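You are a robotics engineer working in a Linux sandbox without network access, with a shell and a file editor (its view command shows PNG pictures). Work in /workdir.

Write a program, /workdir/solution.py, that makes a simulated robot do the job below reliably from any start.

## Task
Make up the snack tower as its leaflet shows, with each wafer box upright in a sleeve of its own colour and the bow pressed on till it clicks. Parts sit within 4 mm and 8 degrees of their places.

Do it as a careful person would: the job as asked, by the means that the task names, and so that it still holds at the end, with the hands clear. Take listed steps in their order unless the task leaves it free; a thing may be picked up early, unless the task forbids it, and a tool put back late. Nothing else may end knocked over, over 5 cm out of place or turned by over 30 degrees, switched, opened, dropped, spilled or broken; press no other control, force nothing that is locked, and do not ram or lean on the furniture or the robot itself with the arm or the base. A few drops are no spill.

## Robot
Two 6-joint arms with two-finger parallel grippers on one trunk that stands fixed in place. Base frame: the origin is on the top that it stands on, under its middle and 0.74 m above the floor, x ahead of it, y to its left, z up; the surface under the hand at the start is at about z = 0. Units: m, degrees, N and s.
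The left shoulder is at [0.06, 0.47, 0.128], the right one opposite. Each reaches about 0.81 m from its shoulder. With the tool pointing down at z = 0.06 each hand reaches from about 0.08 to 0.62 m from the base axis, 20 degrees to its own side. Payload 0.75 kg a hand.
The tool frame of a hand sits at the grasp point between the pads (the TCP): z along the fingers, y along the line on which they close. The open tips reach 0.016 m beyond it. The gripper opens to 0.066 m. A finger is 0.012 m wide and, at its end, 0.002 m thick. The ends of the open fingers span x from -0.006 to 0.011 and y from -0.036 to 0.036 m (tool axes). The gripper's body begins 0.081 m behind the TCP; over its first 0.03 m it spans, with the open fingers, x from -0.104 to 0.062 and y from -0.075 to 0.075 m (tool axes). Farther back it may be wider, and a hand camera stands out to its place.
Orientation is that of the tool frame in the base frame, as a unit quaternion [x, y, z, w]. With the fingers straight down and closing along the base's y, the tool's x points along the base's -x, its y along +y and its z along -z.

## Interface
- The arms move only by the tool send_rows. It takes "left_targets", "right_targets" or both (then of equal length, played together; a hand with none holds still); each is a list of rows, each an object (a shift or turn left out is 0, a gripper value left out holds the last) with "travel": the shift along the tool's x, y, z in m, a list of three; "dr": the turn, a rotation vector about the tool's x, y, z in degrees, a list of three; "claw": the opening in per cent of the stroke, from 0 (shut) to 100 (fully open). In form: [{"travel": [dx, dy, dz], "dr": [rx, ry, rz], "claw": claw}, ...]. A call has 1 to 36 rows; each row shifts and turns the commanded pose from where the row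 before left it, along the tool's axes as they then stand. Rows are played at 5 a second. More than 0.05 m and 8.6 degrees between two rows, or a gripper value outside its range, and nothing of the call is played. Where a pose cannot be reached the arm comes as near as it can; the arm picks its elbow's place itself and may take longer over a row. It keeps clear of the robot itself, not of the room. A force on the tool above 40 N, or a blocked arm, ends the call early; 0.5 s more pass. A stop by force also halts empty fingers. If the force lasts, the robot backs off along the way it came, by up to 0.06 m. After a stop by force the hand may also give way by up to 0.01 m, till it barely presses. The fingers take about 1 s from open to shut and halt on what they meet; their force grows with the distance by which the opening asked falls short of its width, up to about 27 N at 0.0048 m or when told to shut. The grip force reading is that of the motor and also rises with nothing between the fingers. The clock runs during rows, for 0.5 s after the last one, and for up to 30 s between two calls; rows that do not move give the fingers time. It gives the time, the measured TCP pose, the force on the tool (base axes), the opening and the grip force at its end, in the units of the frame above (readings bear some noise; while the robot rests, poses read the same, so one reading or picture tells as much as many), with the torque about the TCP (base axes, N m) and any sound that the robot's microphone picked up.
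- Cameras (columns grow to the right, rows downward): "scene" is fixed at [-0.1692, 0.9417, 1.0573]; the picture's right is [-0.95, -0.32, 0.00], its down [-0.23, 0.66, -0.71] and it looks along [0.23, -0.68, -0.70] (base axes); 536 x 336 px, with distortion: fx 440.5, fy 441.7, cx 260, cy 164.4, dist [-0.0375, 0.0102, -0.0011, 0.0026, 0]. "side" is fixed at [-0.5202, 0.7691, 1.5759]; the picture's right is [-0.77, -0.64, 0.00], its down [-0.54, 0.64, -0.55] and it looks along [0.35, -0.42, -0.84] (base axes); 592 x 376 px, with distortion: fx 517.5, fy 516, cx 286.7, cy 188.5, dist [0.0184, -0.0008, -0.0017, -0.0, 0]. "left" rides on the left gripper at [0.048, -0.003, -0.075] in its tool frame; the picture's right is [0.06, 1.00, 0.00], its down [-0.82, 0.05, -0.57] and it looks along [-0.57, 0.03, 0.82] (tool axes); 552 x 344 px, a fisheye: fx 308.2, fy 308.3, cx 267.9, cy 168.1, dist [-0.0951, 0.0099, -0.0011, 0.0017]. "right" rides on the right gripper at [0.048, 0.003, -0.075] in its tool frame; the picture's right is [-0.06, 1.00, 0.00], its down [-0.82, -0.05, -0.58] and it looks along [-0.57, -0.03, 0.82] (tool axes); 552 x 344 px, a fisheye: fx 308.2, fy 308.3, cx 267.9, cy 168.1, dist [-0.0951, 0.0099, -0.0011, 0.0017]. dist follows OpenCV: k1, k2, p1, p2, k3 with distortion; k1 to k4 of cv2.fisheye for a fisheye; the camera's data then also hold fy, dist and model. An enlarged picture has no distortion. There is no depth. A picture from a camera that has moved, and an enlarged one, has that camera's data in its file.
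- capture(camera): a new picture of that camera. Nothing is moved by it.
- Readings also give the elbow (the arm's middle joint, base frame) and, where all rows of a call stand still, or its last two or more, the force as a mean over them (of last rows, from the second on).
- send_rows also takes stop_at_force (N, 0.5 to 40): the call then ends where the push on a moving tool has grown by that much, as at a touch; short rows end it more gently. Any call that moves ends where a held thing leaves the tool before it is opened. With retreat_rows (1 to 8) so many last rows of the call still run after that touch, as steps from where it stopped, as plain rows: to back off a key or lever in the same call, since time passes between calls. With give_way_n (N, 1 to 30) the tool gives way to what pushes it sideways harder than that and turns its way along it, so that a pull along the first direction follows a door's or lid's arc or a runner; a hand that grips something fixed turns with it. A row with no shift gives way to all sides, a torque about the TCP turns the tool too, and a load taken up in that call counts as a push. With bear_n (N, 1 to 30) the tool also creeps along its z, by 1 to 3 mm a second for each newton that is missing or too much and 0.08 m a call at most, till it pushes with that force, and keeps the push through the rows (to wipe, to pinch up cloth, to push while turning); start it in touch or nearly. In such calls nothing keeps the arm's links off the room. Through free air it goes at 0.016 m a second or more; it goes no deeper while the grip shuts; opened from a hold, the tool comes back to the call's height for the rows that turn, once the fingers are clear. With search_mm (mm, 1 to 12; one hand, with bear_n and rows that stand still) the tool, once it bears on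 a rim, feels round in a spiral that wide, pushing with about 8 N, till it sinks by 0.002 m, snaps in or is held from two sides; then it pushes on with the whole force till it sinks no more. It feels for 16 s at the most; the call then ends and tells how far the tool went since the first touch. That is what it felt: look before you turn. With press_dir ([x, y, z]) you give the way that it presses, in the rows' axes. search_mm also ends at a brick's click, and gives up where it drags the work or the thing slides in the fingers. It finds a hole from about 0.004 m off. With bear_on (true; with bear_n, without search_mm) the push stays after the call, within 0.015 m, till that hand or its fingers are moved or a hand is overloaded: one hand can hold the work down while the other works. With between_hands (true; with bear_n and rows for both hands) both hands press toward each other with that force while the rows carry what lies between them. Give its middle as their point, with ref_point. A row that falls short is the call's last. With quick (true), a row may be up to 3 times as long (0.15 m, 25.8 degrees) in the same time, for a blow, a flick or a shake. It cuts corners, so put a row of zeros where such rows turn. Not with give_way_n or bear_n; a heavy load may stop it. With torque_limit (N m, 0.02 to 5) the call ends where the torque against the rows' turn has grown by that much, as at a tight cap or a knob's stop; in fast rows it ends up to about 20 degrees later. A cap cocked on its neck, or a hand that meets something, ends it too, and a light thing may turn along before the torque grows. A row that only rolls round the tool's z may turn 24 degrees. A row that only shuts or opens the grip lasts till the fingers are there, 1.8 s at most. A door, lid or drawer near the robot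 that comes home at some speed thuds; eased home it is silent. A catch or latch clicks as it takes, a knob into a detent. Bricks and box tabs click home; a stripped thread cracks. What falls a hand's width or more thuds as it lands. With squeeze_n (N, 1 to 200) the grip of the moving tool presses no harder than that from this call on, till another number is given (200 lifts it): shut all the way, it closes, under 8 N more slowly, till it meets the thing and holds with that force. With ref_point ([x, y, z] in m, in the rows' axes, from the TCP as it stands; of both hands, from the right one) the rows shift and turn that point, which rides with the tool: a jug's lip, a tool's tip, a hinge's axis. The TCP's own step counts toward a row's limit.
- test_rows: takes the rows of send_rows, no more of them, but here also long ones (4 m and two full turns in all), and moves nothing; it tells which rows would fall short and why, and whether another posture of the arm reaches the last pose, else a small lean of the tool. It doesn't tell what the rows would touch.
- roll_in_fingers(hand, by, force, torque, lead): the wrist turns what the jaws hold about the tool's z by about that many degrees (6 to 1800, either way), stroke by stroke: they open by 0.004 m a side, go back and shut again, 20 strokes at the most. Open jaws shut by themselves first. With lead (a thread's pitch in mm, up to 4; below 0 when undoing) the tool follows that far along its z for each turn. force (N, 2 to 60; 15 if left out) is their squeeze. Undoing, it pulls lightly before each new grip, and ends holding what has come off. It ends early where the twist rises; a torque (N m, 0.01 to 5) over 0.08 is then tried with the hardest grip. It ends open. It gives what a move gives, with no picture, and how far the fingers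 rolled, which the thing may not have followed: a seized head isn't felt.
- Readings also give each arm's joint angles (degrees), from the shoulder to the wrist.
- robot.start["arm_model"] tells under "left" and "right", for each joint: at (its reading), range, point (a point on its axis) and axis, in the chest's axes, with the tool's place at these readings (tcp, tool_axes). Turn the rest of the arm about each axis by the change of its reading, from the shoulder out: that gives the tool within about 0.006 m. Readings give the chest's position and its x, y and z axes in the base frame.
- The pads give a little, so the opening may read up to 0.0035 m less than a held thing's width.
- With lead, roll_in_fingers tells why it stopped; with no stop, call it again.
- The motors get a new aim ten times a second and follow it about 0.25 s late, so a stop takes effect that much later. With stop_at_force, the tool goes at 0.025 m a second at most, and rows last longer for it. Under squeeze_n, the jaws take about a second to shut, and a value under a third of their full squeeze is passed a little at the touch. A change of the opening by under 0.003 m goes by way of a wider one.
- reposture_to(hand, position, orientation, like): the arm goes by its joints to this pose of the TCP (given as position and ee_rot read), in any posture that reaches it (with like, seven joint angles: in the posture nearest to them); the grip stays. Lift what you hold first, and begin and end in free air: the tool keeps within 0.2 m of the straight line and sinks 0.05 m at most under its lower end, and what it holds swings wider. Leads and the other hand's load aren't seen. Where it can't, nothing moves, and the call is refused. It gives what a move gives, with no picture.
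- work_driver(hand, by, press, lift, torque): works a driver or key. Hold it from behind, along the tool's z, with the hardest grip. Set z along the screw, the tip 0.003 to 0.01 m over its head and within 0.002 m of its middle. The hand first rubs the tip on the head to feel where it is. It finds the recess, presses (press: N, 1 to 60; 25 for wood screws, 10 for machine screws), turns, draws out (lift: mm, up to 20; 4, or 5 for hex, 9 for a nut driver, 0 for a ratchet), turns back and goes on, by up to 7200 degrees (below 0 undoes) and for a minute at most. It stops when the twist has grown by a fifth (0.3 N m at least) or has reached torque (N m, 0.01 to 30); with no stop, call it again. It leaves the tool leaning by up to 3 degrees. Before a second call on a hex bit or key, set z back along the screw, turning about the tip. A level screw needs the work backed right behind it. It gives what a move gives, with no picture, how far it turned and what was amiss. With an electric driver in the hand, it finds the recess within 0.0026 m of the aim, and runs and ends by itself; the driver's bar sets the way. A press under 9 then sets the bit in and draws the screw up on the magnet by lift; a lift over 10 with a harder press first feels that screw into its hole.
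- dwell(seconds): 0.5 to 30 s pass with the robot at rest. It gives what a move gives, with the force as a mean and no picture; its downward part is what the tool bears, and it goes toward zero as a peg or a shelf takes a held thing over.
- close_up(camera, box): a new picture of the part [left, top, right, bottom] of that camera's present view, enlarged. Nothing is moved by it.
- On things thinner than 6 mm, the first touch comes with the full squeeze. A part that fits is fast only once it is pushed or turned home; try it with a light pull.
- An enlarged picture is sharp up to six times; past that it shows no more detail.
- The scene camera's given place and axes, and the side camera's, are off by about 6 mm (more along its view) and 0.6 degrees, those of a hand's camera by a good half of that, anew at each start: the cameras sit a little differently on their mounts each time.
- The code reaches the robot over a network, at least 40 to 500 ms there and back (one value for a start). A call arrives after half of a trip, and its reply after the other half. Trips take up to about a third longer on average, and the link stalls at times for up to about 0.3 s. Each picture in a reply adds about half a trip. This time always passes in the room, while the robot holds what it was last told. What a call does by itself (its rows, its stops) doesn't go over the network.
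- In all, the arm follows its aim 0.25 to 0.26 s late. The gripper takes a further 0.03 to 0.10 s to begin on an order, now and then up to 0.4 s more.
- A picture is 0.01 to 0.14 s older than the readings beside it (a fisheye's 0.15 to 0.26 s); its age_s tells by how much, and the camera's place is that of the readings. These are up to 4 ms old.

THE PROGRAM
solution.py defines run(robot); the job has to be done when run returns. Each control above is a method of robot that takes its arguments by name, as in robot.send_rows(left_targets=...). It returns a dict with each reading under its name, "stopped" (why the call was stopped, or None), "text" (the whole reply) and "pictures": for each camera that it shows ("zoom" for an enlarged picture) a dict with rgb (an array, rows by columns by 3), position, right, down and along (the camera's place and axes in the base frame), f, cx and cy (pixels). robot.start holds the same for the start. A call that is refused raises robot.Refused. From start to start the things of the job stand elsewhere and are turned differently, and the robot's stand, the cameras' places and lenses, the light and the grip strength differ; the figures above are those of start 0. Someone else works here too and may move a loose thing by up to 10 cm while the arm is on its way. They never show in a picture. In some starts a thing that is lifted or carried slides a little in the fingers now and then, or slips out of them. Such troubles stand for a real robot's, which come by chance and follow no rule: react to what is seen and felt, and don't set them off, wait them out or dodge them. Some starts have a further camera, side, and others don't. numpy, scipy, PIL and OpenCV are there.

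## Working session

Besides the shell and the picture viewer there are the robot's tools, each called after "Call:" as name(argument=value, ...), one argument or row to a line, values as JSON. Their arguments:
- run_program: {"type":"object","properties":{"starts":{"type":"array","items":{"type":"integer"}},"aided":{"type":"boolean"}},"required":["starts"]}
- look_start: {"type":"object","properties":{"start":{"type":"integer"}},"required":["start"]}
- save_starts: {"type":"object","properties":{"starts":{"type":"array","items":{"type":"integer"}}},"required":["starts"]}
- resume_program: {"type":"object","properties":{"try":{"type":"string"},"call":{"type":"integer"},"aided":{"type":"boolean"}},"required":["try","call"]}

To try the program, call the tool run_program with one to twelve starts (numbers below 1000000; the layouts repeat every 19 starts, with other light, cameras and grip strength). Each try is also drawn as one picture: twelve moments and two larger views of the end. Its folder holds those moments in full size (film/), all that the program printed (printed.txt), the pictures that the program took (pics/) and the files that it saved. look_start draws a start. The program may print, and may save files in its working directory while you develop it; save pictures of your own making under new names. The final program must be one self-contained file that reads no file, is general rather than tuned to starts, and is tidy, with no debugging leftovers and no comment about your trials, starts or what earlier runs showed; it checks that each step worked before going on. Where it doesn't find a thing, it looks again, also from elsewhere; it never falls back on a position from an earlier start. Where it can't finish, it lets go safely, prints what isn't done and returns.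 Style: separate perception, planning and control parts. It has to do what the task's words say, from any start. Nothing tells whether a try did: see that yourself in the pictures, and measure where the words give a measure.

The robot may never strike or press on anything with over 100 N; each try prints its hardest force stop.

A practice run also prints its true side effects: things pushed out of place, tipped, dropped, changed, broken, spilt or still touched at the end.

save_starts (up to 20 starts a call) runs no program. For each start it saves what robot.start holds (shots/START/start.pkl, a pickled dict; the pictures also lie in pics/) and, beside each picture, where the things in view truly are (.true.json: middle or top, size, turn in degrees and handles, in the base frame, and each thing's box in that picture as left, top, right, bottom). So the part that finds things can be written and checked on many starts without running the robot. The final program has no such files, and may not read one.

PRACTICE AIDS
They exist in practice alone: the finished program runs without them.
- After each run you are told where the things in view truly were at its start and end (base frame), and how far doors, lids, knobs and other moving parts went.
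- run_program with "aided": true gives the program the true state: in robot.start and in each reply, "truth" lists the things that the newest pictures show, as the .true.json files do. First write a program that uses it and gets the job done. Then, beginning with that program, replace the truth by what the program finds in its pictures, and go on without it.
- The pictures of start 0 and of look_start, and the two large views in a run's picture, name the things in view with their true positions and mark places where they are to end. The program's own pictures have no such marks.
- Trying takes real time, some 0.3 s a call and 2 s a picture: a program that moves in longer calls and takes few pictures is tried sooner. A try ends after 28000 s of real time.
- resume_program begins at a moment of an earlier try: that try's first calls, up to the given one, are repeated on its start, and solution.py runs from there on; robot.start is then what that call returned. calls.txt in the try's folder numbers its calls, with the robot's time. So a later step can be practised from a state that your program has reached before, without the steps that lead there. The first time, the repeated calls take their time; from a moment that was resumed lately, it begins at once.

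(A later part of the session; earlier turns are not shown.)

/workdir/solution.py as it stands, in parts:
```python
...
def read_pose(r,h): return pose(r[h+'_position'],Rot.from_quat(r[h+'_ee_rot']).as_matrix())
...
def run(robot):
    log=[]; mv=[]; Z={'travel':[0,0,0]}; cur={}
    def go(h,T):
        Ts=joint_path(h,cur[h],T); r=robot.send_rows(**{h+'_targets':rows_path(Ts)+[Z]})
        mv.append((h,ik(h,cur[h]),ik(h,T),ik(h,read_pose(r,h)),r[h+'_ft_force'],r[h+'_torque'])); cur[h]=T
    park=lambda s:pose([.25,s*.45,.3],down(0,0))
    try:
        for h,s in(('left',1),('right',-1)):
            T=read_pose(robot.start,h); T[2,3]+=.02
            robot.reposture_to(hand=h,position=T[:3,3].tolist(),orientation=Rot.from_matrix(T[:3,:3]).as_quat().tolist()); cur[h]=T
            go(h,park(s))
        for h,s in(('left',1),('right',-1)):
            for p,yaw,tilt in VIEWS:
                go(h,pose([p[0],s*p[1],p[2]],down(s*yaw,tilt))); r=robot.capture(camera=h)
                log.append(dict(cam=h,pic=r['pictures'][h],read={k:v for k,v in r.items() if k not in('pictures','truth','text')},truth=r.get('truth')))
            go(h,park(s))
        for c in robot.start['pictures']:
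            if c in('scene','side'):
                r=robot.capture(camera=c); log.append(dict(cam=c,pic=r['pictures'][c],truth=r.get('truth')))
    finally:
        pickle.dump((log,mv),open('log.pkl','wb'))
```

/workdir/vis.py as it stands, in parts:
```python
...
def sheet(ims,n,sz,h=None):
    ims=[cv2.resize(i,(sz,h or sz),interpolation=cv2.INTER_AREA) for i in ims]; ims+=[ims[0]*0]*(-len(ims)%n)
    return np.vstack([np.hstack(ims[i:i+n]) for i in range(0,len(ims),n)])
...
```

Call:
run_program(
  starts=[19,20,21,22,23,24,25,26,27,28],
  aided=true,
)

```text
start 19: the program ran to its end; ended at 56 s after 36 calls; force stops 0; side effects: none; picture: runs/010_start19/film.png
truly, at the start (base frame, m): tower base middle [0.224, 0.015, 0.073], turned -90.0 degrees; wafer box middle [0.229, 0.36, 0.048], turned 92.0 degrees; wafer box middle [0.48, 0.32, 0.008], turned -73.0 degrees; wafer box middle [0.309, 0.289, 0.057], turned -45.0 degrees; wafer box middle [0.396, 0.141, 0.057], turned -71.0 degrees; wafer box middle [0.02, 0.206, 0.022], turned 179.0 degrees; wafer box middle [0.055, 0.273, 0.048], turned -165.0 degrees; upper tier middle [0.342, -0.262, 0.046], turned 90.0 degrees; sweet tube middle [0.104, -0.329, 0.038], turned 106.0 degrees; sweet tube middle [0.005, -0.2, 0.038], turned 41.0 degrees; sweet tube middle [0.175, -0.359, 0.038], turned 157.0 degrees; sweet tube middle [0.082, -0.2, 0.038], turned -149.0 degrees; ribbon bow middle [0.376, 0.02, 0.033], turned -171.0 degrees; red dishcloth middle [0.348, -0.464, 0.019]; yellow duster middle [0.315, 0.485, 0.014]; tower leaflet middle [0.529, 0.015, 0.133], turned -90.0 degrees
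truly, at the end (base frame, m): tower base middle [0.224, 0.015, 0.073], turned -90.0 degrees; wafer box middle [0.229, 0.36, 0.048], turned 92.0 degrees; wafer box middle [0.48, 0.32, 0.008], turned -73.0 degrees; wafer box middle [0.309, 0.289, 0.057], turned -45.0 degrees; wafer box middle [0.396, 0.141, 0.057], turned -71.0 degrees; wafer box middle [0.02, 0.206, 0.022], turned 179.0 degrees; wafer box middle [0.055, 0.273, 0.048], turned -165.0 degrees; upper tier middle [0.342, -0.262, 0.046], turned 90.0 degrees; sweet tube middle [0.104, -0.329, 0.038], turned 106.0 degrees; sweet tube middle [0.005, -0.2, 0.038], turned 41.0 degrees; sweet tube middle [0.175, -0.359, 0.038], turned 157.0 degrees; sweet tube middle [0.082, -0.2, 0.038], turned -149.0 degrees; ribbon bow middle [0.376, 0.02, 0.033], turned -171.0 degrees; yellow duster middle [0.315, 0.485, 0.014]; red dishcloth middle [0.348, -0.464, 0.019]

start 20: the program ran to its end; ended at 56 s after 36 calls; force stops 0; side effects: none; picture: runs/010_start20/film.png
truly, at the start (base frame, m): tower base middle [0.274, -0.035, 0.073], turned -90.0 degrees; wafer box middle [0.087, 0.205, 0.022], turned 7.0 degrees; wafer box middle [0.075, 0.255, 0.008], turned -89.0 degrees; wafer box middle [0.538, 0.293, 0.008], turned -83.0 degrees; wafer box middle [0.421, -0.019, 0.057], turned -100.0 degrees; wafer box middle [0.422, 0.356, 0.01], turned 165.0 degrees; wafer box middle [0.071, 0.105, 0.008], turned 107.0 degrees; upper tier middle [0.392, -0.343, 0.046], turned 92.0 degrees; sweet tube middle [0.278, 0.104, 0.047], turned -162.0 degrees; sweet tube middle [0.069, -0.165, 0.038], turned -60.0 degrees; sweet tube middle [0.425, -0.069, 0.047], turned -120.0 degrees; sweet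 tube middle [0.114, -0.317, 0.038], turned 38.0 degrees; ribbon bow middle [0.373, 0.15, 0.033], turned -154.0 degrees; tower kit board middle [0.309, -0.035, 0.011], turned -90.0 degrees; tower leaflet middle [0.579, -0.004, 0.133], turned -90.0 degrees; yellow duster middle [0.364, 0.435, 0.013]
truly, at the end (base frame, m): tower base middle [0.274, -0.035, 0.073], turned -90.0 degrees; wafer box middle [0.087, 0.205, 0.022], turned 7.0 degrees; wafer box middle [0.075, 0.255, 0.008], turned -89.0 degrees; wafer box middle [0.538, 0.293, 0.008], turned -83.0 degrees; wafer box middle [0.421, -0.019, 0.057], turned -100.0 degrees; wafer box middle [0.422, 0.356, 0.01], turned 165.0 degrees; wafer box middle [0.071, 0.105, 0.008], turned 107.0 degrees; upper tier middle [0.392, -0.343, 0.046], turned 92.0 degrees; sweet tube middle [0.278, 0.104, 0.047], turned -162.0 degrees; sweet tube middle [0.069, -0.165, 0.038], turned -60.0 degrees; sweet tube middle [0.425, -0.069, 0.047], turned -120.0 degrees; sweet tube middle [0.114, -0.317, 0.038], turned 38.0 degrees; ribbon bow middle [0.373, 0.15, 0.033], turned -154.0 degrees; yellow duster middle [0.364, 0.435, 0.013]; red dishcloth middle [0.398, -0.514, 0.019]

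start 21: the program crashed; ended at 3 s after 3 calls; force stops 0; side effects: none; picture: runs/010_start21/film.png
truly, at the start (base frame, m): tower base middle [0.353, -0.012, 0.073], turned -85.0 degrees; wafer box middle [0.339, 0.401, 0.009], turned -177.0 degrees; wafer box middle [0.402, 0.274, 0.057], turned -47.0 degrees; wafer box middle [0.491, 0.233, 0.057], turned -128.0 degrees; wafer box middle [0.397, 0.13, 0.057], turned -102.0 degrees; wafer box middle [0.328, 0.194, 0.057], turned -94.0 degrees; wafer box middle [0.137, 0.278, 0.048], turned -104.0 degrees; upper tier middle [0.414, -0.21, 0.046], turned -90.0 degrees; sweet tube middle [0.154, -0.251, 0.038], turned 114.0 degrees; sweet tube middle [0.201, -0.327, 0.038], turned 89.0 degrees; sweet tube middle [0.37, -0.328, 0.038], turned -144.0 degrees; sweet tube middle [0.226, -0.217, 0.047], turned -34.0 degrees; ribbon bow middle [0.591, 0.326, 0.024], turned 50.0 degrees; tower kit board middle [0.359, 0.015, 0.011], turned -90.0 degrees; tower leaflet middle [0.631, 0.001, 0.133], turned -92.0 degrees; yellow duster middle [0.415, 0.485, 0.013]
truly, at the end (base frame, m): tower base middle [0.353, -0.012, 0.073], turned -85.0 degrees; wafer box middle [0.339, 0.401, 0.009], turned -177.0 degrees; wafer box middle [0.402, 0.274, 0.057], turned -47.0 degrees; wafer box middle [0.491, 0.233, 0.057], turned -128.0 degrees; wafer box middle [0.397, 0.13, 0.057], turned -102.0 degrees; wafer box middle [0.328, 0.194, 0.057], turned -94.0 degrees; wafer box middle [0.137, 0.278, 0.048], turned -104.0 degrees; upper tier middle [0.414, -0.21, 0.046], turned -90.0 degrees; sweet tube middle [0.154, -0.251, 0.038], turned 114.0 degrees; sweet tube middle [0.201, -0.327, 0.038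], turned 89.0 degrees; sweet tube middle [0.37, -0.328, 0.038], turned -144.0 degrees; sweet tube middle [0.226, -0.217, 0.047], turned -34.0 degrees; ribbon bow middle [0.591, 0.326, 0.024], turned 50.0 degrees; tower kit board middle [0.359, 0.015, 0.011], turned -90.0 degrees; tower leaflet middle [0.631, 0.001, 0.133], turned -92.0 degrees; yellow duster middle [0.415, 0.485, 0.013]
Traceback (most recent call last):
  File "solution.py", line 81, in run
    robot.reposture_to(hand=h,position=T[:3,3].tolist(),orientation=Rot.from_matrix(T[:3,:3]).as_quat().tolist()); cur[h]=T
    ~~~~~~~~~~~~~~~~~~^^^^^^^^^^^^^^^^^^^^^^^^^^^^^^^^^^^^^^^^^^^^^^^^^^^^^^^^^^^^^^^^^^^^^^^^^^^^^^^^^^^^^^^^^^^
Refused: it found no way there; nothing moved

start 22: the program ran to its end; ended at 57 s after 36 calls; force stops 0; side effects: none; picture: runs/010_start22/film.png
truly, at the start (base frame, m): tower base middle [0.274, -0.035, 0.073], turned -90.0 degrees; wafer box middle [0.411, 0.047, 0.057], turned -174.0 degrees; wafer box middle [0.122, 0.21, 0.013], turned 151.0 degrees; wafer box middle [0.048, 0.243, 0.008], turned -47.0 degrees; wafer box middle [0.179, 0.145, 0.057], turned 29.0 degrees; wafer box middle [0.515, 0.239, 0.048], turned 57.0 degrees; wafer box middle [0.393, 0.102, 0.057], turned 53.0 degrees; upper tier middle [0.364, -0.26, 0.046], turned -90.0 degrees; sweet tube middle [0.228, 0.098, 0.047], turned 103.0 degrees; sweet tube middle [0.191, -0.408, 0.011], turned -1.0 degrees; sweet tube middle [0.438, -0.128, 0.047], turned -127.0 degrees; sweet tube middle [0.115, -0.144, 0.038], turned -126.0 degrees; ribbon bow middle [0.422, -0.052, 0.033], turned -2.0 degrees; tower kit board middle [0.309, -0.035, 0.011], turned -90.0 degrees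; tower leaflet middle [0.579, -0.029, 0.133], turned -92.0 degrees; yellow duster middle [0.365, 0.435, 0.014]
truly, at the end (base frame, m): tower base middle [0.274, -0.035, 0.073], turned -90.0 degrees; wafer box middle [0.411, 0.047, 0.057], turned -174.0 degrees; wafer box middle [0.122, 0.21, 0.013], turned 151.0 degrees; wafer box middle [0.048, 0.243, 0.008], turned -47.0 degrees; wafer box middle [0.179, 0.145, 0.057], turned 29.0 degrees; wafer box middle [0.515, 0.239, 0.048], turned 57.0 degrees; wafer box middle [0.393, 0.102, 0.057], turned 53.0 degrees; upper tier middle [0.364, -0.26, 0.046], turned -90.0 degrees; sweet tube middle [0.228, 0.098, 0.047], turned 103.0 degrees; sweet tube middle [0.191, -0.408, 0.011], turned -1.0 degrees; sweet tube middle [0.438, -0.128, 0.047], turned -127.0 degrees; sweet tube middle [0.115, -0.144, 0.038], turned -126.0 degrees; ribbon bow middle [0.422, -0.052, 0.033], turned -2.0 degrees; yellow duster middle [0.365, 0.435, 0.014]; red dishcloth middle [0.398, -0.514, 0.019]

start 23: the program ran to its end; ended at 55 s after 36 calls; force stops 0; side effects: none; picture: runs/010_start23/film.png
truly, at the start (base frame, m): tower base middle [0.188, -0.007, 0.073], turned -103.0 degrees; wafer box middle [0.257, 0.269, 0.057], turned -155.0 degrees; wafer box middle [0.351, -0.008, 0.057], turned 99.0 degrees; wafer box middle [0.162, 0.157, 0.057], turned 80.0 degrees; wafer box middle [0.338, 0.22, 0.057], turned 58.0 degrees; wafer box middle [0.396, -0.117, 0.057], turned -154.0 degrees; wafer box middle [0.446, 0.175, 0.057], turned 79.0 degrees; upper tier middle [0.364, -0.26, 0.046], turned -90.0 degrees; sweet tube middle [0.078, -0.18, 0.038], turned 117.0 degrees; sweet tube middle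 [0.076, -0.269, 0.038], turned -66.0 degrees; sweet tube middle [0.415, -0.066, 0.047], turned -68.0 degrees; sweet tube middle [0.118, -0.359, 0.038], turned -166.0 degrees; ribbon bow middle [0.267, 0.155, 0.033], turned 12.0 degrees; tower kit board middle [0.309, -0.035, 0.011], turned -90.0 degrees; tower leaflet middle [0.579, -0.026, 0.133], turned -91.0 degrees; yellow duster middle [0.364, 0.435, 0.014]
truly, at the end (base frame, m): tower base middle [0.188, -0.007, 0.073], turned -103.0 degrees; wafer box middle [0.257, 0.269, 0.057], turned -155.0 degrees; wafer box middle [0.351, -0.008, 0.057], turned 99.0 degrees; wafer box middle [0.162, 0.157, 0.057], turned 80.0 degrees; wafer box middle [0.338, 0.22, 0.057], turned 58.0 degrees; wafer box middle [0.396, -0.117, 0.057], turned -154.0 degrees; wafer box middle [0.446, 0.175, 0.057], turned 79.0 degrees; upper tier middle [0.364, -0.26, 0.046], turned -90.0 degrees; sweet tube middle [0.078, -0.18, 0.038], turned 117.0 degrees; sweet tube middle [0.076, -0.269, 0.038], turned -66.0 degrees; sweet tube middle [0.415, -0.066, 0.047], turned -68.0 degrees; sweet tube middle [0.118, -0.359, 0.038], turned -166.0 degrees; ribbon bow middle [0.267, 0.155, 0.033], turned 12.0 degrees; yellow duster middle [0.364, 0.435, 0.014]; red dishcloth middle [0.398, -0.514, 0.019]

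start 24: the program ran to its end; ended at 61 s after 36 calls; force stops 0; side effects: none; picture: runs/010_start24/film.png
truly, at the start (base frame, m): tower base middle [0.253, 0.018, 0.073], turned 4.0 degrees; wafer box middle [0.242, 0.243, 0.057], turned -149.0 degrees; wafer box middle [0.285, 0.326, 0.057], turned 94.0 degrees; wafer box middle [0.302, 0.153, 0.057], turned 157.0 degrees; wafer box middle [0.22, 0.301, 0.057], turned 69.0 degrees; wafer box middle [0.11, 0.196, 0.057], turned -130.0 degrees; wafer box middle [0.042, 0.285, 0.008], turned 103.0 degrees; upper tier middle [0.32, -0.194, 0.046], turned -177.0 degrees; sweet tube middle [0.182, -0.243, 0.047], turned 59.0 degrees; sweet tube middle [0.139, -0.327, 0.038], turned 130.0 degrees; sweet tube middle [-0.003, -0.115, 0.038], turned 8.0 degrees; sweet tube middle [0.177, -0.395, 0.038], turned 42.0 degrees; ribbon bow middle [0.422, 0.298, 0.024], turned 166.0 degrees; red dishcloth middle [0.348, -0.464, 0.019]; tower leaflet middle [0.529, 0.015, 0.133], turned -90.0 degrees; tower kit board middle [0.259, 0.015, 0.011], turned -90.0 degrees
truly, at the end (base frame, m): tower base middle [0.253, 0.018, 0.073], turned 4.0 degrees; wafer box middle [0.242, 0.243, 0.057], turned -149.0 degrees; wafer box middle [0.285, 0.326, 0.057], turned 94.0 degrees; wafer box middle [0.302, 0.153, 0.057], turned 157.0 degrees; wafer box middle [0.22, 0.301, 0.057], turned 69.0 degrees; wafer box middle [0.11, 0.196, 0.057], turned -130.0 degrees; wafer box middle [0.042, 0.285, 0.008], turned 103.0 degrees; upper tier middle [0.32, -0.194, 0.046], turned -177.0 degrees; sweet tube middle [0.182, -0.243, 0.047], turned 59.0 degrees; sweet tube middle [0.139, -0.327, 0.038], turned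 130.0 degrees; sweet tube middle [-0.003, -0.115, 0.038], turned 8.0 degrees; sweet tube middle [0.177, -0.395, 0.038], turned 42.0 degrees; ribbon bow middle [0.422, 0.298, 0.024], turned 166.0 degrees; yellow duster middle [0.315, 0.485, 0.014]; red dishcloth middle [0.348, -0.464, 0.019]

start 25: the program crashed; ended at 4 s after 3 calls; force stops 0; side effects: none; picture: runs/010_start25/film.png
truly, at the start (base frame, m): tower base middle [0.212, 0.002, 0.073], turned -169.0 degrees; wafer box middle [0.534, 0.306, 0.048], turned -108.0 degrees; wafer box middle [0.088, 0.327, 0.048], turned 105.0 degrees; wafer box middle [0.074, 0.139, 0.022], turned -89.0 degrees; wafer box middle [0.262, 0.254, 0.057], turned 142.0 degrees; wafer box middle [0.371, 0.11, 0.057], turned -164.0 degrees; wafer box middle [0.535, 0.238, 0.008], turned 85.0 degrees; upper tier middle [0.364, -0.26, 0.046], turned -90.0 degrees; sweet tube middle [0.168, -0.194, 0.047], turned -34.0 degrees; sweet tube middle [0.259, -0.186, 0.047], turned -156.0 degrees; sweet tube middle [0.452, -0.105, 0.047], turned -127.0 degrees; sweet tube middle [0.34, -0.374, 0.038], turned 104.0 degrees; ribbon bow middle [0.442, 0.114, 0.033], turned -91.0 degrees; tower kit board middle [0.309, -0.035, 0.011], turned -90.0 degrees; yellow duster middle [0.365, 0.435, 0.014]; tower leaflet middle [0.585, -0.039, 0.133], turned -90.0 degrees
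truly, at the end (base frame, m): tower base middle [0.212, 0.002, 0.073], turned -169.0 degrees; wafer box middle [0.534, 0.306, 0.048], turned -108.0 degrees; wafer box middle [0.088, 0.327, 0.048], turned 105.0 degrees; wafer box middle [0.074, 0.139, 0.022], turned -89.0 degrees; wafer box middle [0.262, 0.254, 0.057], turned 142.0 degrees; wafer box middle [0.371, 0.11, 0.057], turned -164.0 degrees; wafer box middle [0.535, 0.238, 0.008], turned 85.0 degrees; upper tier middle [0.364, -0.26, 0.046], turned -90.0 degrees; sweet tube middle [0.168, -0.194, 0.047], turned -34.0 degrees; sweet tube middle [0.259, -0.186, 0.047], turned -156.0 degrees; sweet tube middle [0.452, -0.105, 0.047], turned -127.0 degrees; sweet tube middle [0.34, -0.374, 0.038], turned 104.0 degrees; ribbon bow middle [0.442, 0.114, 0.033], turned -91.0 degrees; tower kit board middle [0.309, -0.035, 0.011], turned -90.0 degrees; yellow duster middle [0.365, 0.435, 0.014]; tower leaflet middle [0.585, -0.039, 0.133], turned -90.0 degrees
Traceback (most recent call last):
  File "solution.py", line 81, in run
    robot.reposture_to(hand=h,position=T[:3,3].tolist(),orientation=Rot.from_matrix(T[:3,:3]).as_quat().tolist()); cur[h]=T
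    ~~~~~~~~~~~~~~~~~~^^^^^^^^^^^^^^^^^^^^^^^^^^^^^^^^^^^^^^^^^^^^^^^^^^^^^^^^^^^^^^^^^^^^^^^^^^^^^^^^^^^^^^^^^^^
Refused: it found no way there; nothing moved

start 26: the program crashed; ended at 3 s after 3 calls; force stops 0; side effects: none; picture: runs/010_start26/film.png
truly, at the start (base frame, m): tower base middle [0.274, -0.035, 0.073], turned -90.0 degrees; wafer box middle [0.175, 0.141, 0.057], turned 107.0 degrees; wafer box middle [0.315, 0.361, 0.015], turned 162.0 degrees; wafer box middle [0.449, 0.276, 0.057], turned -48.0 degrees; wafer box middle [0.232, 0.358, 0.048], turned -48.0 degrees; wafer box middle [0.264, 0.216, 0.057], turned 61.0 degrees; wafer box middle [0.162, 0.26, 0.057], turned -35.0 degrees; upper tier middle [0.364, -0.26, 0.046], turned -90.0 degrees; sweet tube middle [0.114, -0.32, 0.011], turned 90.0 degrees; sweet tube middle [0.425, -0.118, 0.047], turned 159.0 degrees; sweet tube middle [0.243, -0.273, 0.047], turned 38.0 degrees; sweet tube middle [0.204, -0.379, 0.038], turned 95.0 degrees; ribbon bow middle [0.248, 0.146, 0.033], turned 155.0 degrees; tower kit board middle [0.309, -0.035, 0.011], turned -90.0 degrees; tower leaflet middle [0.579, -0.051, 0.133], turned -88.0 degrees; yellow duster middle [0.365, 0.435, 0.013]
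truly, at the end (base frame, m): tower base middle [0.274, -0.035, 0.073], turned -90.0 degrees; wafer box middle [0.175, 0.141, 0.057], turned 107.0 degrees; wafer box middle [0.315, 0.361, 0.015], turned 162.0 degrees; wafer box middle [0.449, 0.276, 0.057], turned -48.0 degrees; wafer box middle [0.232, 0.358, 0.048], turned -48.0 degrees; wafer box middle [0.264, 0.216, 0.057], turned 61.0 degrees; wafer box middle [0.162, 0.26, 0.057], turned -35.0 degrees; upper tier middle [0.364, -0.26, 0.046], turned -90.0 degrees; sweet tube middle [0.114, -0.32, 0.011], turned 90.0 degrees; sweet tube middle [0.425, -0.118, 0.047], turned 159.0 degrees; sweet tube middle [0.243, -0.273, 0.047], turned 38.0 degrees; sweet tube middle [0.204, -0.379, 0.038], turned 95.0 degrees; ribbon bow middle [0.248, 0.146, 0.033], turned 155.0 degrees; tower kit board middle [0.309, -0.035, 0.011], turned -90.0 degrees; yellow duster middle [0.365, 0.435, 0.013]; tower leaflet middle [0.579, -0.051, 0.133], turned -88.0 degrees
Traceback (most recent call last):
  File "solution.py", line 81, in run
    robot.reposture_to(hand=h,position=T[:3,3].tolist(),orientation=Rot.from_matrix(T[:3,:3]).as_quat().tolist()); cur[h]=T
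    ~~~~~~~~~~~~~~~~~~^^^^^^^^^^^^^^^^^^^^^^^^^^^^^^^^^^^^^^^^^^^^^^^^^^^^^^^^^^^^^^^^^^^^^^^^^^^^^^^^^^^^^^^^^^^
Refused: it found no way there; nothing moved

start 27: the program crashed; ended at 4 s after 3 calls; force stops 0; side effects: none; picture: runs/010_start27/film.png
truly, at the start (base frame, m): tower base middle [0.324, 0.015, 0.073], turned -90.0 degrees; wafer box middle [0.189, 0.419, 0.008], turned 24.0 degrees; wafer box middle [0.332, 0.315, 0.057], turned 61.0 degrees; wafer box middle [0.123, 0.163, 0.048], turned 108.0 degrees; wafer box middle [0.226, 0.269, 0.057], turned -70.0 degrees; wafer box middle [0.146, 0.268, 0.048], turned -94.0 degrees; wafer box middle [0.492, 0.211, 0.057], turned 72.0 degrees; upper tier middle [0.388, -0.298, 0.046], turned -89.0 degrees; sweet tube middle [0.461, -0.057, 0.047], turned -126.0 degrees; sweet tube middle [0.161, -0.014, 0.038], turned -178.0 degrees; sweet tube middle [0.229, -0.193, 0.047], turned -15.0 degrees; sweet tube middle [0.149, -0.197, 0.038], turned -99.0 degrees; ribbon bow middle [0.405, -0.133, 0.033], turned -81.0 degrees; tower kit board middle [0.359, 0.015, 0.011], turned -90.0 degrees; tower leaflet middle [0.624, 0.064, 0.133], turned -89.0 degrees; yellow duster middle [0.414, 0.486, 0.014]
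truly, at the end (base frame, m): tower base middle [0.324, 0.015, 0.073], turned -90.0 degrees; wafer box middle [0.189, 0.419, 0.008], turned 24.0 degrees; wafer box middle [0.332, 0.315, 0.057], turned 61.0 degrees; wafer box middle [0.123, 0.163, 0.048], turned 108.0 degrees; wafer box middle [0.226, 0.269, 0.057], turned -70.0 degrees; wafer box middle [0.146, 0.268, 0.048], turned -94.0 degrees; wafer box middle [0.492, 0.211, 0.057], turned 72.0 degrees; upper tier middle [0.388, -0.298, 0.046], turned -89.0 degrees; sweet tube middle [0.461, -0.057, 0.047], turned -126.0 degrees; sweet tube middle [0.161, -0.014, 0.038], turned -178.0 degrees; sweet tube middle [0.229, -0.193, 0.047], turned -15.0 degrees; sweet tube middle [0.149, -0.197, 0.038], turned -99.0 degrees; ribbon bow middle [0.405, -0.133, 0.033], turned -81.0 degrees; tower kit board middle [0.359, 0.015, 0.011], turned -90.0 degrees; yellow duster middle [0.414, 0.486, 0.014]; tower leaflet middle [0.624, 0.064, 0.133], turned -89.0 degrees
Traceback (most recent call last):
  File "solution.py", line 81, in run
    robot.reposture_to(hand=h,position=T[:3,3].tolist(),orientation=Rot.from_matrix(T[:3,:3]).as_quat().tolist()); cur[h]=T
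    ~~~~~~~~~~~~~~~~~~^^^^^^^^^^^^^^^^^^^^^^^^^^^^^^^^^^^^^^^^^^^^^^^^^^^^^^^^^^^^^^^^^^^^^^^^^^^^^^^^^^^^^^^^^^^
Refused: it found no way there; nothing moved

start 28: the program ran to its end; ended at 54 s after 36 calls; force stops 0; side effects: none; picture: runs/010_start28/film.png
truly, at the start (base frame, m): tower base middle [0.214, 0.043, 0.073], turned 83.0 degrees; wafer box middle [0.38, 0.068, 0.057], turned -110.0 degrees; wafer box middle [0.247, 0.193, 0.057], turned 74.0 degrees; wafer box middle [0.403, 0.003, 0.057], turned -47.0 degrees; wafer box middle [0.09, 0.314, 0.008], turned 75.0 degrees; wafer box middle [0.164, 0.212, 0.057], turned -83.0 degrees; wafer box middle [0.369, 0.246, 0.057], turned 41.0 degrees; upper tier middle [0.35, -0.284, 0.046], turned 104.0 degrees; sweet tube middle [0.305, -0.137, 0.047], turned 139.0 degrees; sweet tube middle [0.097, -0.264, 0.038], turned -11.0 degrees; sweet tube middle [0.065, -0.145, 0.038], turned -140.0 degrees; sweet tube middle [0.11, -0.189, 0.011], turned 91.0 degrees; ribbon bow middle [0.454, 0.278, 0.033], turned -90.0 degrees; tower kit board middle [0.309, 0.015, 0.011], turned -90.0 degrees; tower leaflet middle [0.576, 0.031, 0.133], turned -90.0 degrees; yellow duster middle [0.365, 0.485, 0.014]
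truly, at the end (base frame, m): tower base middle [0.214, 0.043, 0.073], turned 83.0 degrees; wafer box middle [0.38, 0.068, 0.057], turned -110.0 degrees; wafer box middle [0.247, 0.193, 0.057], turned 74.0 degrees; wafer box middle [0.403, 0.003, 0.057], turned -47.0 degrees; wafer box middle [0.09, 0.314, 0.008], turned 75.0 degrees; wafer box middle [0.164, 0.212, 0.057], turned -83.0 degrees; wafer box middle [0.369, 0.246, 0.057], turned 41.0 degrees; upper tier middle [0.35, -0.284, 0.046], turned 104.0 degrees; sweet tube middle [0.305, -0.137, 0.047], turned 139.0 degrees; sweet tube middle [0.097, -0.264, 0.038], turned -11.0 degrees; sweet tube middle [0.065, -0.145, 0.038], turned -140.0 degrees; sweet tube middle [0.11, -0.189, 0.011], turned 91.0 degrees; ribbon bow middle [0.454, 0.278, 0.033], turned -90.0 degrees; yellow duster middle [0.365, 0.485, 0.014]; red dishcloth middle [0.398, -0.464, 0.019]; orange t-shirt middle [0.07, -0.746, 0.026]
```

```bash
cd /workdir; python3 - <<'EOF'
s=open('solution.py').read()
a=s.index("            T=read_pose(robot.start,h); T[2,3]+=.02"); b=s.index("        for h,s in(('left',1),('right',-1)):\n            for p")
s=s[:a]+"""            cur[h]=read_pose(robot.start,h); go(h,park(s)); mv.pop(); T=park(s)
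            robot.reposture_to(hand=h,position=T[:3,3].tolist(),orientation=Rot.from_matrix(T[:3,:3]).as_quat().tolist())
"""+s[b:]
open('solution.py','w').write(s)
EOF
```

```text
(no output)
```

Call:
run_program(
  starts=[21,25,26,29,30,31,34,36],
  aided=true,
)

```text
start 21: the program ran to its end; ended at 56 s after 36 calls; force stops 0; side effects: none; picture: runs/011_start21/film.png
truly, at the start (base frame, m): tower base middle [0.353, -0.012, 0.073], turned -85.0 degrees; wafer box middle [0.339, 0.401, 0.009], turned -177.0 degrees; wafer box middle [0.402, 0.274, 0.057], turned -47.0 degrees; wafer box middle [0.491, 0.233, 0.057], turned -128.0 degrees; wafer box middle [0.397, 0.13, 0.057], turned -102.0 degrees; wafer box middle [0.328, 0.194, 0.057], turned -94.0 degrees; wafer box middle [0.137, 0.278, 0.048], turned -104.0 degrees; upper tier middle [0.414, -0.21, 0.046], turned -90.0 degrees; sweet tube middle [0.154, -0.251, 0.038], turned 114.0 degrees; sweet tube middle [0.201, -0.327, 0.038], turned 89.0 degrees; sweet tube middle [0.37, -0.328, 0.038], turned -144.0 degrees; sweet tube middle [0.226, -0.217, 0.047], turned -34.0 degrees; ribbon bow middle [0.591, 0.326, 0.024], turned 50.0 degrees; tower kit board middle [0.359, 0.015, 0.011], turned -90.0 degrees; tower leaflet middle [0.631, 0.001, 0.133], turned -92.0 degrees; yellow duster middle [0.415, 0.485, 0.013]
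truly, at the end (base frame, m): tower base middle [0.353, -0.012, 0.073], turned -85.0 degrees; wafer box middle [0.339, 0.401, 0.009], turned -177.0 degrees; wafer box middle [0.402, 0.274, 0.057], turned -47.0 degrees; wafer box middle [0.491, 0.233, 0.057], turned -128.0 degrees; wafer box middle [0.397, 0.13, 0.057], turned -102.0 degrees; wafer box middle [0.328, 0.194, 0.057], turned -94.0 degrees; wafer box middle [0.137, 0.278, 0.048], turned -104.0 degrees; upper tier middle [0.414, -0.21, 0.046], turned -90.0 degrees; sweet tube middle [0.154, -0.251, 0.038], turned 114.0 degrees; sweet tube middle [0.201, -0.327, 0.038], turned 89.0 degrees; sweet tube middle [0.37, -0.328, 0.038], turned -144.0 degrees; sweet tube middle [0.226, -0.217, 0.047], turned -34.0 degrees; ribbon bow middle [0.591, 0.326, 0.024], turned 50.0 degrees; yellow duster middle [0.415, 0.485, 0.013]; red dishcloth middle [0.448, -0.464, 0.019]; orange t-shirt middle [0.12, -0.746, 0.026]

start 25: the program ran to its end; ended at 65 s after 36 calls; force stops 0; side effects: none; picture: runs/011_start25/film.png
truly, at the start (base frame, m): tower base middle [0.212, 0.002, 0.073], turned -169.0 degrees; wafer box middle [0.534, 0.306, 0.048], turned -108.0 degrees; wafer box middle [0.088, 0.327, 0.048], turned 105.0 degrees; wafer box middle [0.074, 0.139, 0.022], turned -89.0 degrees; wafer box middle [0.262, 0.254, 0.057], turned 142.0 degrees; wafer box middle [0.371, 0.11, 0.057], turned -164.0 degrees; wafer box middle [0.535, 0.238, 0.008], turned 85.0 degrees; upper tier middle [0.364, -0.26, 0.046], turned -90.0 degrees; sweet tube middle [0.168, -0.194, 0.047], turned -34.0 degrees; sweet tube middle [0.259, -0.186, 0.047], turned -156.0 degrees; sweet tube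 middle [0.452, -0.105, 0.047], turned -127.0 degrees; sweet tube middle [0.34, -0.374, 0.038], turned 104.0 degrees; ribbon bow middle [0.442, 0.114, 0.033], turned -91.0 degrees; tower kit board middle [0.309, -0.035, 0.011], turned -90.0 degrees; yellow duster middle [0.365, 0.435, 0.014]; tower leaflet middle [0.585, -0.039, 0.133], turned -90.0 degrees
truly, at the end (base frame, m): tower base middle [0.212, 0.002, 0.073], turned -169.0 degrees; wafer box middle [0.534, 0.306, 0.048], turned -108.0 degrees; wafer box middle [0.088, 0.327, 0.048], turned 105.0 degrees; wafer box middle [0.074, 0.139, 0.022], turned -89.0 degrees; wafer box middle [0.262, 0.254, 0.057], turned 142.0 degrees; wafer box middle [0.371, 0.11, 0.057], turned -164.0 degrees; wafer box middle [0.535, 0.238, 0.008], turned 85.0 degrees; upper tier middle [0.364, -0.26, 0.046], turned -90.0 degrees; sweet tube middle [0.168, -0.194, 0.047], turned -34.0 degrees; sweet tube middle [0.259, -0.186, 0.047], turned -156.0 degrees; sweet tube middle [0.452, -0.105, 0.047], turned -127.0 degrees; sweet tube middle [0.34, -0.374, 0.038], turned 104.0 degrees; ribbon bow middle [0.442, 0.114, 0.033], turned -91.0 degrees; yellow duster middle [0.365, 0.435, 0.014]; red dishcloth middle [0.398, -0.514, 0.019]

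start 26: the program ran to its end; ended at 54 s after 36 calls; force stops 0; side effects: none; picture: runs/011_start26/film.png
truly, at the start (base frame, m): tower base middle [0.274, -0.035, 0.073], turned -90.0 degrees; wafer box middle [0.175, 0.141, 0.057], turned 107.0 degrees; wafer box middle [0.315, 0.361, 0.015], turned 162.0 degrees; wafer box middle [0.449, 0.276, 0.057], turned -48.0 degrees; wafer box middle [0.232, 0.358, 0.048], turned -48.0 degrees; wafer box middle [0.264, 0.216, 0.057], turned 61.0 degrees; wafer box middle [0.162, 0.26, 0.057], turned -35.0 degrees; upper tier middle [0.364, -0.26, 0.046], turned -90.0 degrees; sweet tube middle [0.114, -0.32, 0.011], turned 90.0 degrees; sweet tube middle [0.425, -0.118, 0.047], turned 159.0 degrees; sweet tube middle [0.243, -0.273, 0.047], turned 38.0 degrees; sweet tube middle [0.204, -0.379, 0.038], turned 95.0 degrees; ribbon bow middle [0.248, 0.146, 0.033], turned 155.0 degrees; tower kit board middle [0.309, -0.035, 0.011], turned -90.0 degrees; tower leaflet middle [0.579, -0.051, 0.133], turned -88.0 degrees; yellow duster middle [0.365, 0.435, 0.013]
truly, at the end (base frame, m): tower base middle [0.274, -0.035, 0.073], turned -90.0 degrees; wafer box middle [0.175, 0.141, 0.057], turned 107.0 degrees; wafer box middle [0.315, 0.361, 0.015], turned 162.0 degrees; wafer box middle [0.449, 0.276, 0.057], turned -48.0 degrees; wafer box middle [0.232, 0.358, 0.048], turned -48.0 degrees; wafer box middle [0.264, 0.216, 0.057], turned 61.0 degrees; wafer box middle [0.162, 0.26, 0.057], turned -35.0 degrees; upper tier middle [0.364, -0.26, 0.046], turned -90.0 degrees; sweet tube middle [0.114, -0.32, 0.011], turned 90.0 degrees; sweet tube middle [0.425, -0.118, 0.047],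 turned 159.0 degrees; sweet tube middle [0.243, -0.273, 0.047], turned 38.0 degrees; sweet tube middle [0.204, -0.379, 0.038], turned 95.0 degrees; ribbon bow middle [0.248, 0.146, 0.033], turned 155.0 degrees; yellow duster middle [0.365, 0.435, 0.013]; red dishcloth middle [0.398, -0.514, 0.019]

start 29: the program ran to its end; ended at 54 s after 36 calls; force stops 0; side effects: none; picture: runs/011_start29/film.png
truly, at the start (base frame, m): tower base middle [0.259, 0.046, 0.073], turned 165.0 degrees; wafer box middle [0.166, 0.203, 0.057], turned 42.0 degrees; wafer box middle [0.308, 0.41, 0.014], turned -17.0 degrees; wafer box middle [0.456, 0.266, 0.057], turned 124.0 degrees; wafer box middle [0.196, 0.393, 0.008], turned 5.0 degrees; wafer box middle [0.358, 0.301, 0.057], turned -113.0 degrees; wafer box middle [0.267, 0.219, 0.057], turned -82.0 degrees; upper tier middle [0.364, -0.21, 0.046], turned -90.0 degrees; sweet tube middle [0.182, -0.364, 0.011], turned -19.0 degrees; sweet tube middle [0.259, -0.237, 0.047], turned 94.0 degrees; sweet tube middle [0.215, -0.33, 0.038], turned -61.0 degrees; sweet tube middle [0.366, -0.324, 0.038], turned -27.0 degrees; ribbon bow middle [0.433, -0.081, 0.033], turned -152.0 degrees; tower kit board middle [0.309, 0.015, 0.011], turned -90.0 degrees; tower leaflet middle [0.573, -0.015, 0.133], turned -90.0 degrees; yellow duster middle [0.364, 0.486, 0.013]
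truly, at the end (base frame, m): tower base middle [0.259, 0.046, 0.073], turned 165.0 degrees; wafer box middle [0.166, 0.203, 0.057], turned 42.0 degrees; wafer box middle [0.308, 0.41, 0.014], turned -17.0 degrees; wafer box middle [0.456, 0.266, 0.057], turned 124.0 degrees; wafer box middle [0.196, 0.393, 0.008], turned 5.0 degrees; wafer box middle [0.358, 0.301, 0.057], turned -113.0 degrees; wafer box middle [0.267, 0.219, 0.057], turned -82.0 degrees; upper tier middle [0.364, -0.21, 0.046], turned -90.0 degrees; sweet tube middle [0.182, -0.364, 0.011], turned -19.0 degrees; sweet tube middle [0.259, -0.237, 0.047], turned 94.0 degrees; sweet tube middle [0.215, -0.33, 0.038], turned -61.0 degrees; sweet tube middle [0.366, -0.324, 0.038], turned -27.0 degrees; ribbon bow middle [0.433, -0.081, 0.033], turned -152.0 degrees; yellow duster middle [0.364, 0.486, 0.013]; red dishcloth middle [0.398, -0.464, 0.019]; orange t-shirt middle [0.07, -0.746, 0.026]

start 30: the program ran to its end; ended at 58 s after 36 calls; force stops 0; side effects: none; picture: runs/011_start30/film.png
truly, at the start (base frame, m): tower base middle [0.218, -0.018, 0.073], turned -117.0 degrees; wafer box middle [0.37, 0.271, 0.057], turned -114.0 degrees; wafer box middle [0.178, 0.358, 0.02], turned -10.0 degrees; wafer box middle [0.09, 0.171, 0.048], turned -21.0 degrees; wafer box middle [0.194, 0.423, 0.008], turned 165.0 degrees; wafer box middle [0.427, 0.058, 0.057], turned -124.0 degrees; wafer box middle [0.5, 0.278, 0.048], turned 71.0 degrees; upper tier middle [0.364, -0.26, 0.046], turned -90.0 degrees; sweet tube middle [0.151, -0.368, 0.038], turned 90.0 degrees; sweet tube middle [0.307, -0.378, 0.038], turned 107.0 degrees; sweet tube middle [0.081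, -0.268, 0.038], turned 33.0 degrees; sweet tube middle [0.223, -0.373, 0.038], turned -70.0 degrees; ribbon bow middle [0.285, 0.21, 0.033], turned 123.0 degrees; tower kit board middle [0.309, -0.035, 0.011], turned -90.0 degrees; tower leaflet middle [0.581, -0.044, 0.133], turned -89.0 degrees; yellow duster middle [0.364, 0.435, 0.014]
truly, at the end (base frame, m): tower base middle [0.218, -0.018, 0.073], turned -117.0 degrees; wafer box middle [0.37, 0.271, 0.057], turned -114.0 degrees; wafer box middle [0.178, 0.358, 0.02], turned -10.0 degrees; wafer box middle [0.09, 0.171, 0.048], turned -21.0 degrees; wafer box middle [0.194, 0.423, 0.008], turned 165.0 degrees; wafer box middle [0.427, 0.058, 0.057], turned -124.0 degrees; wafer box middle [0.5, 0.278, 0.048], turned 71.0 degrees; upper tier middle [0.364, -0.26, 0.046], turned -90.0 degrees; sweet tube middle [0.151, -0.368, 0.038], turned 90.0 degrees; sweet tube middle [0.307, -0.378, 0.038], turned 107.0 degrees; sweet tube middle [0.081, -0.268, 0.038], turned 33.0 degrees; sweet tube middle [0.223, -0.373, 0.038], turned -70.0 degrees; ribbon bow middle [0.285, 0.21, 0.033], turned 123.0 degrees; yellow duster middle [0.364, 0.435, 0.014]; red dishcloth middle [0.398, -0.514, 0.019]

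start 31: the program ran to its end; ended at 56 s after 36 calls; force stops 0; side effects: none; picture: runs/011_start31/film.png
truly, at the start (base frame, m): tower base middle [0.192, -0.011, 0.073], turned 19.0 degrees; wafer box middle [0.357, 0.052, 0.057], turned 128.0 degrees; wafer box middle [0.338, 0.269, 0.057], turned 73.0 degrees; wafer box middle [0.451, 0.26, 0.057], turned 80.0 degrees; wafer box middle [0.104, 0.294, 0.048], turned -64.0 degrees; wafer box middle [0.416, -0.009, 0.057], turned -44.0 degrees; wafer box middle [0.24, 0.19, 0.057], turned -13.0 degrees; upper tier middle [0.364, -0.26, 0.046], turned -90.0 degrees; sweet tube middle [0.21, -0.42, 0.038], turned 4.0 degrees; sweet tube middle [0.436, -0.135, 0.047], turned -41.0 degrees; sweet tube middle [0.114, -0.176, 0.038], turned -26.0 degrees; sweet tube middle [0.197, -0.313, 0.047], turned -18.0 degrees; ribbon bow middle [0.17, 0.353, 0.024], turned 79.0 degrees; tower kit board middle [0.309, -0.035, 0.011], turned -90.0 degrees; yellow duster middle [0.365, 0.435, 0.014]; tower leaflet middle [0.581, -0.097, 0.133], turned -89.0 degrees
truly, at the end (base frame, m): tower base middle [0.192, -0.011, 0.073], turned 19.0 degrees; wafer box middle [0.357, 0.052, 0.057], turned 128.0 degrees; wafer box middle [0.338, 0.269, 0.057], turned 73.0 degrees; wafer box middle [0.451, 0.26, 0.057], turned 80.0 degrees; wafer box middle [0.104, 0.294, 0.048], turned -64.0 degrees; wafer box middle [0.416, -0.009, 0.057], turned -44.0 degrees; wafer box middle [0.24, 0.19, 0.057], turned -13.0 degrees; upper tier middle [0.364, -0.26, 0.046], turned -90.0 degrees; sweet tube middle [0.21, -0.42, 0.038], turned 4.0 degrees; sweet tube middle [0.436, -0.135, 0.047], turned -41.0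 degrees; sweet tube middle [0.114, -0.176, 0.038], turned -26.0 degrees; sweet tube middle [0.197, -0.313, 0.047], turned -18.0 degrees; ribbon bow middle [0.17, 0.353, 0.024], turned 79.0 degrees; yellow duster middle [0.365, 0.435, 0.014]; red dishcloth middle [0.398, -0.514, 0.019]

start 34: the program ran to its end; ended at 54 s after 36 calls; force stops 0; side effects: none; picture: runs/011_start34/film.png
truly, at the start (base frame, m): tower base middle [0.274, 0.015, 0.073], turned -90.0 degrees; wafer box middle [0.116, 0.276, 0.048], turned 169.0 degrees; wafer box middle [0.45, 0.14, 0.057], turned 125.0 degrees; wafer box middle [0.118, 0.348, 0.048], turned 34.0 degrees; wafer box middle [0.352, 0.318, 0.057], turned 34.0 degrees; wafer box middle [0.245, 0.262, 0.057], turned 98.0 degrees; wafer box middle [0.545, 0.281, 0.022], turned 88.0 degrees; upper tier middle [0.347, -0.193, 0.046], turned -90.0 degrees; sweet tube middle [0.112, -0.254, 0.038], turned 86.0 degrees; sweet tube middle [0.099, -0.189, 0.038], turned 164.0 degrees; sweet tube middle [0.281, -0.36, 0.038], turned -137.0 degrees; sweet tube middle [0.455, -0.238, 0.047], turned 20.0 degrees; ribbon bow middle [0.343, 0.156, 0.033], turned -23.0 degrees; red dishcloth middle [0.398, -0.464, 0.019]; yellow duster middle [0.365, 0.485, 0.014]; tower kit board middle [0.309, 0.015, 0.011], turned -90.0 degrees
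truly, at the end (base frame, m): tower base middle [0.274, 0.015, 0.073], turned -90.0 degrees; wafer box middle [0.116, 0.276, 0.048], turned 169.0 degrees; wafer box middle [0.45, 0.14, 0.057], turned 125.0 degrees; wafer box middle [0.118, 0.348, 0.048], turned 34.0 degrees; wafer box middle [0.352, 0.318, 0.057], turned 34.0 degrees; wafer box middle [0.245, 0.262, 0.057], turned 98.0 degrees; wafer box middle [0.545, 0.281, 0.022], turned 88.0 degrees; upper tier middle [0.347, -0.193, 0.046], turned -90.0 degrees; sweet tube middle [0.112, -0.254, 0.038], turned 86.0 degrees; sweet tube middle [0.099, -0.189, 0.038], turned 164.0 degrees; sweet tube middle [0.281, -0.36, 0.038], turned -137.0 degrees; sweet tube middle [0.455, -0.238, 0.047], turned 20.0 degrees; ribbon bow middle [0.343, 0.156, 0.033], turned -23.0 degrees; yellow duster middle [0.365, 0.485, 0.014]; red dishcloth middle [0.398, -0.464, 0.019]; orange t-shirt middle [0.07, -0.746, 0.026]

start 36: the program ran to its end; ended at 55 s after 36 calls; force stops 0; side effects: none; picture: runs/011_start36/film.png
truly, at the start (base frame, m): tower base middle [0.274, -0.035, 0.073], turned -90.0 degrees; wafer box middle [0.431, 0.019, 0.057], turned 78.0 degrees; wafer box middle [0.082, 0.114, 0.022], turned 1.0 degrees; wafer box middle [0.118, 0.358, 0.048], turned 32.0 degrees; wafer box middle [0.359, 0.186, 0.057], turned -73.0 degrees; wafer box middle [0.094, 0.307, 0.008], turned -148.0 degrees; wafer box middle [0.436, 0.167, 0.057], turned 114.0 degrees; upper tier middle [0.364, -0.26, 0.046], turned -90.0 degrees; sweet tube middle [0.221, -0.26, 0.047], turned -13.0 degrees; sweet tube middle [0.105, -0.173, 0.011], turned 90.0 degrees; sweet tube middle [0.178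, -0.35, 0.047], turned 81.0 degrees; sweet tube middle [0.325, -0.367, 0.038], turned 175.0 degrees; ribbon bow middle [0.421, -0.074, 0.033], turned -48.0 degrees; red dishcloth middle [0.398, -0.514, 0.019]; tower kit board middle [0.309, -0.035, 0.011], turned -90.0 degrees; yellow duster middle [0.365, 0.435, 0.014]
truly, at the end (base frame, m): tower base middle [0.274, -0.035, 0.073], turned -90.0 degrees; wafer box middle [0.431, 0.019, 0.057], turned 78.0 degrees; wafer box middle [0.082, 0.114, 0.022], turned 1.0 degrees; wafer box middle [0.118, 0.358, 0.048], turned 32.0 degrees; wafer box middle [0.359, 0.186, 0.057], turned -73.0 degrees; wafer box middle [0.094, 0.307, 0.008], turned -148.0 degrees; wafer box middle [0.436, 0.167, 0.057], turned 114.0 degrees; upper tier middle [0.364, -0.26, 0.046], turned -90.0 degrees; sweet tube middle [0.221, -0.26, 0.047], turned -13.0 degrees; sweet tube middle [0.105, -0.173, 0.011], turned 90.0 degrees; sweet tube middle [0.178, -0.35, 0.047], turned 81.0 degrees; sweet tube middle [0.325, -0.367, 0.038], turned 175.0 degrees; ribbon bow middle [0.421, -0.074, 0.033], turned -48.0 degrees; yellow duster middle [0.365, 0.435, 0.014]; red dishcloth middle [0.398, -0.514, 0.019]
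```

```bash
cd /workdir; export OMP_NUM_THREADS=1 OPENBLAS_NUM_THREADS=1; cat > data.py <<'EOF'
import pickle,glob,json,os
SURVEYS=[19,20,21,22,23,24,25,26,28,29,30,31,34,36]
def survey(s):
    for r in('011','010'):
        f=f'/workdir/runs/{r}_start{s}/log.pkl'
        if os.path.exists(f): return pickle.load(open(f,'rb'))
def truth(s):
    th={}
    for f in sorted(glob.glob(f'/workdir/shots/{s%19}/pics/*.true.json')):
        for t in json.load(open(f))['things']: th[(t['name'],tuple(t['centre']))]=t
    return list(th.values())
EOF
python3 - <<'EOF'
from data import *; from vis import *
log,mv=survey(20)
cv2.imwrite('v/m.png',sheet([g(e) for e in log[:7]]+[g(log[i]) for i in (7,9,11,12,13)],3,552,344))
EOF
```

```text
(no output)
```

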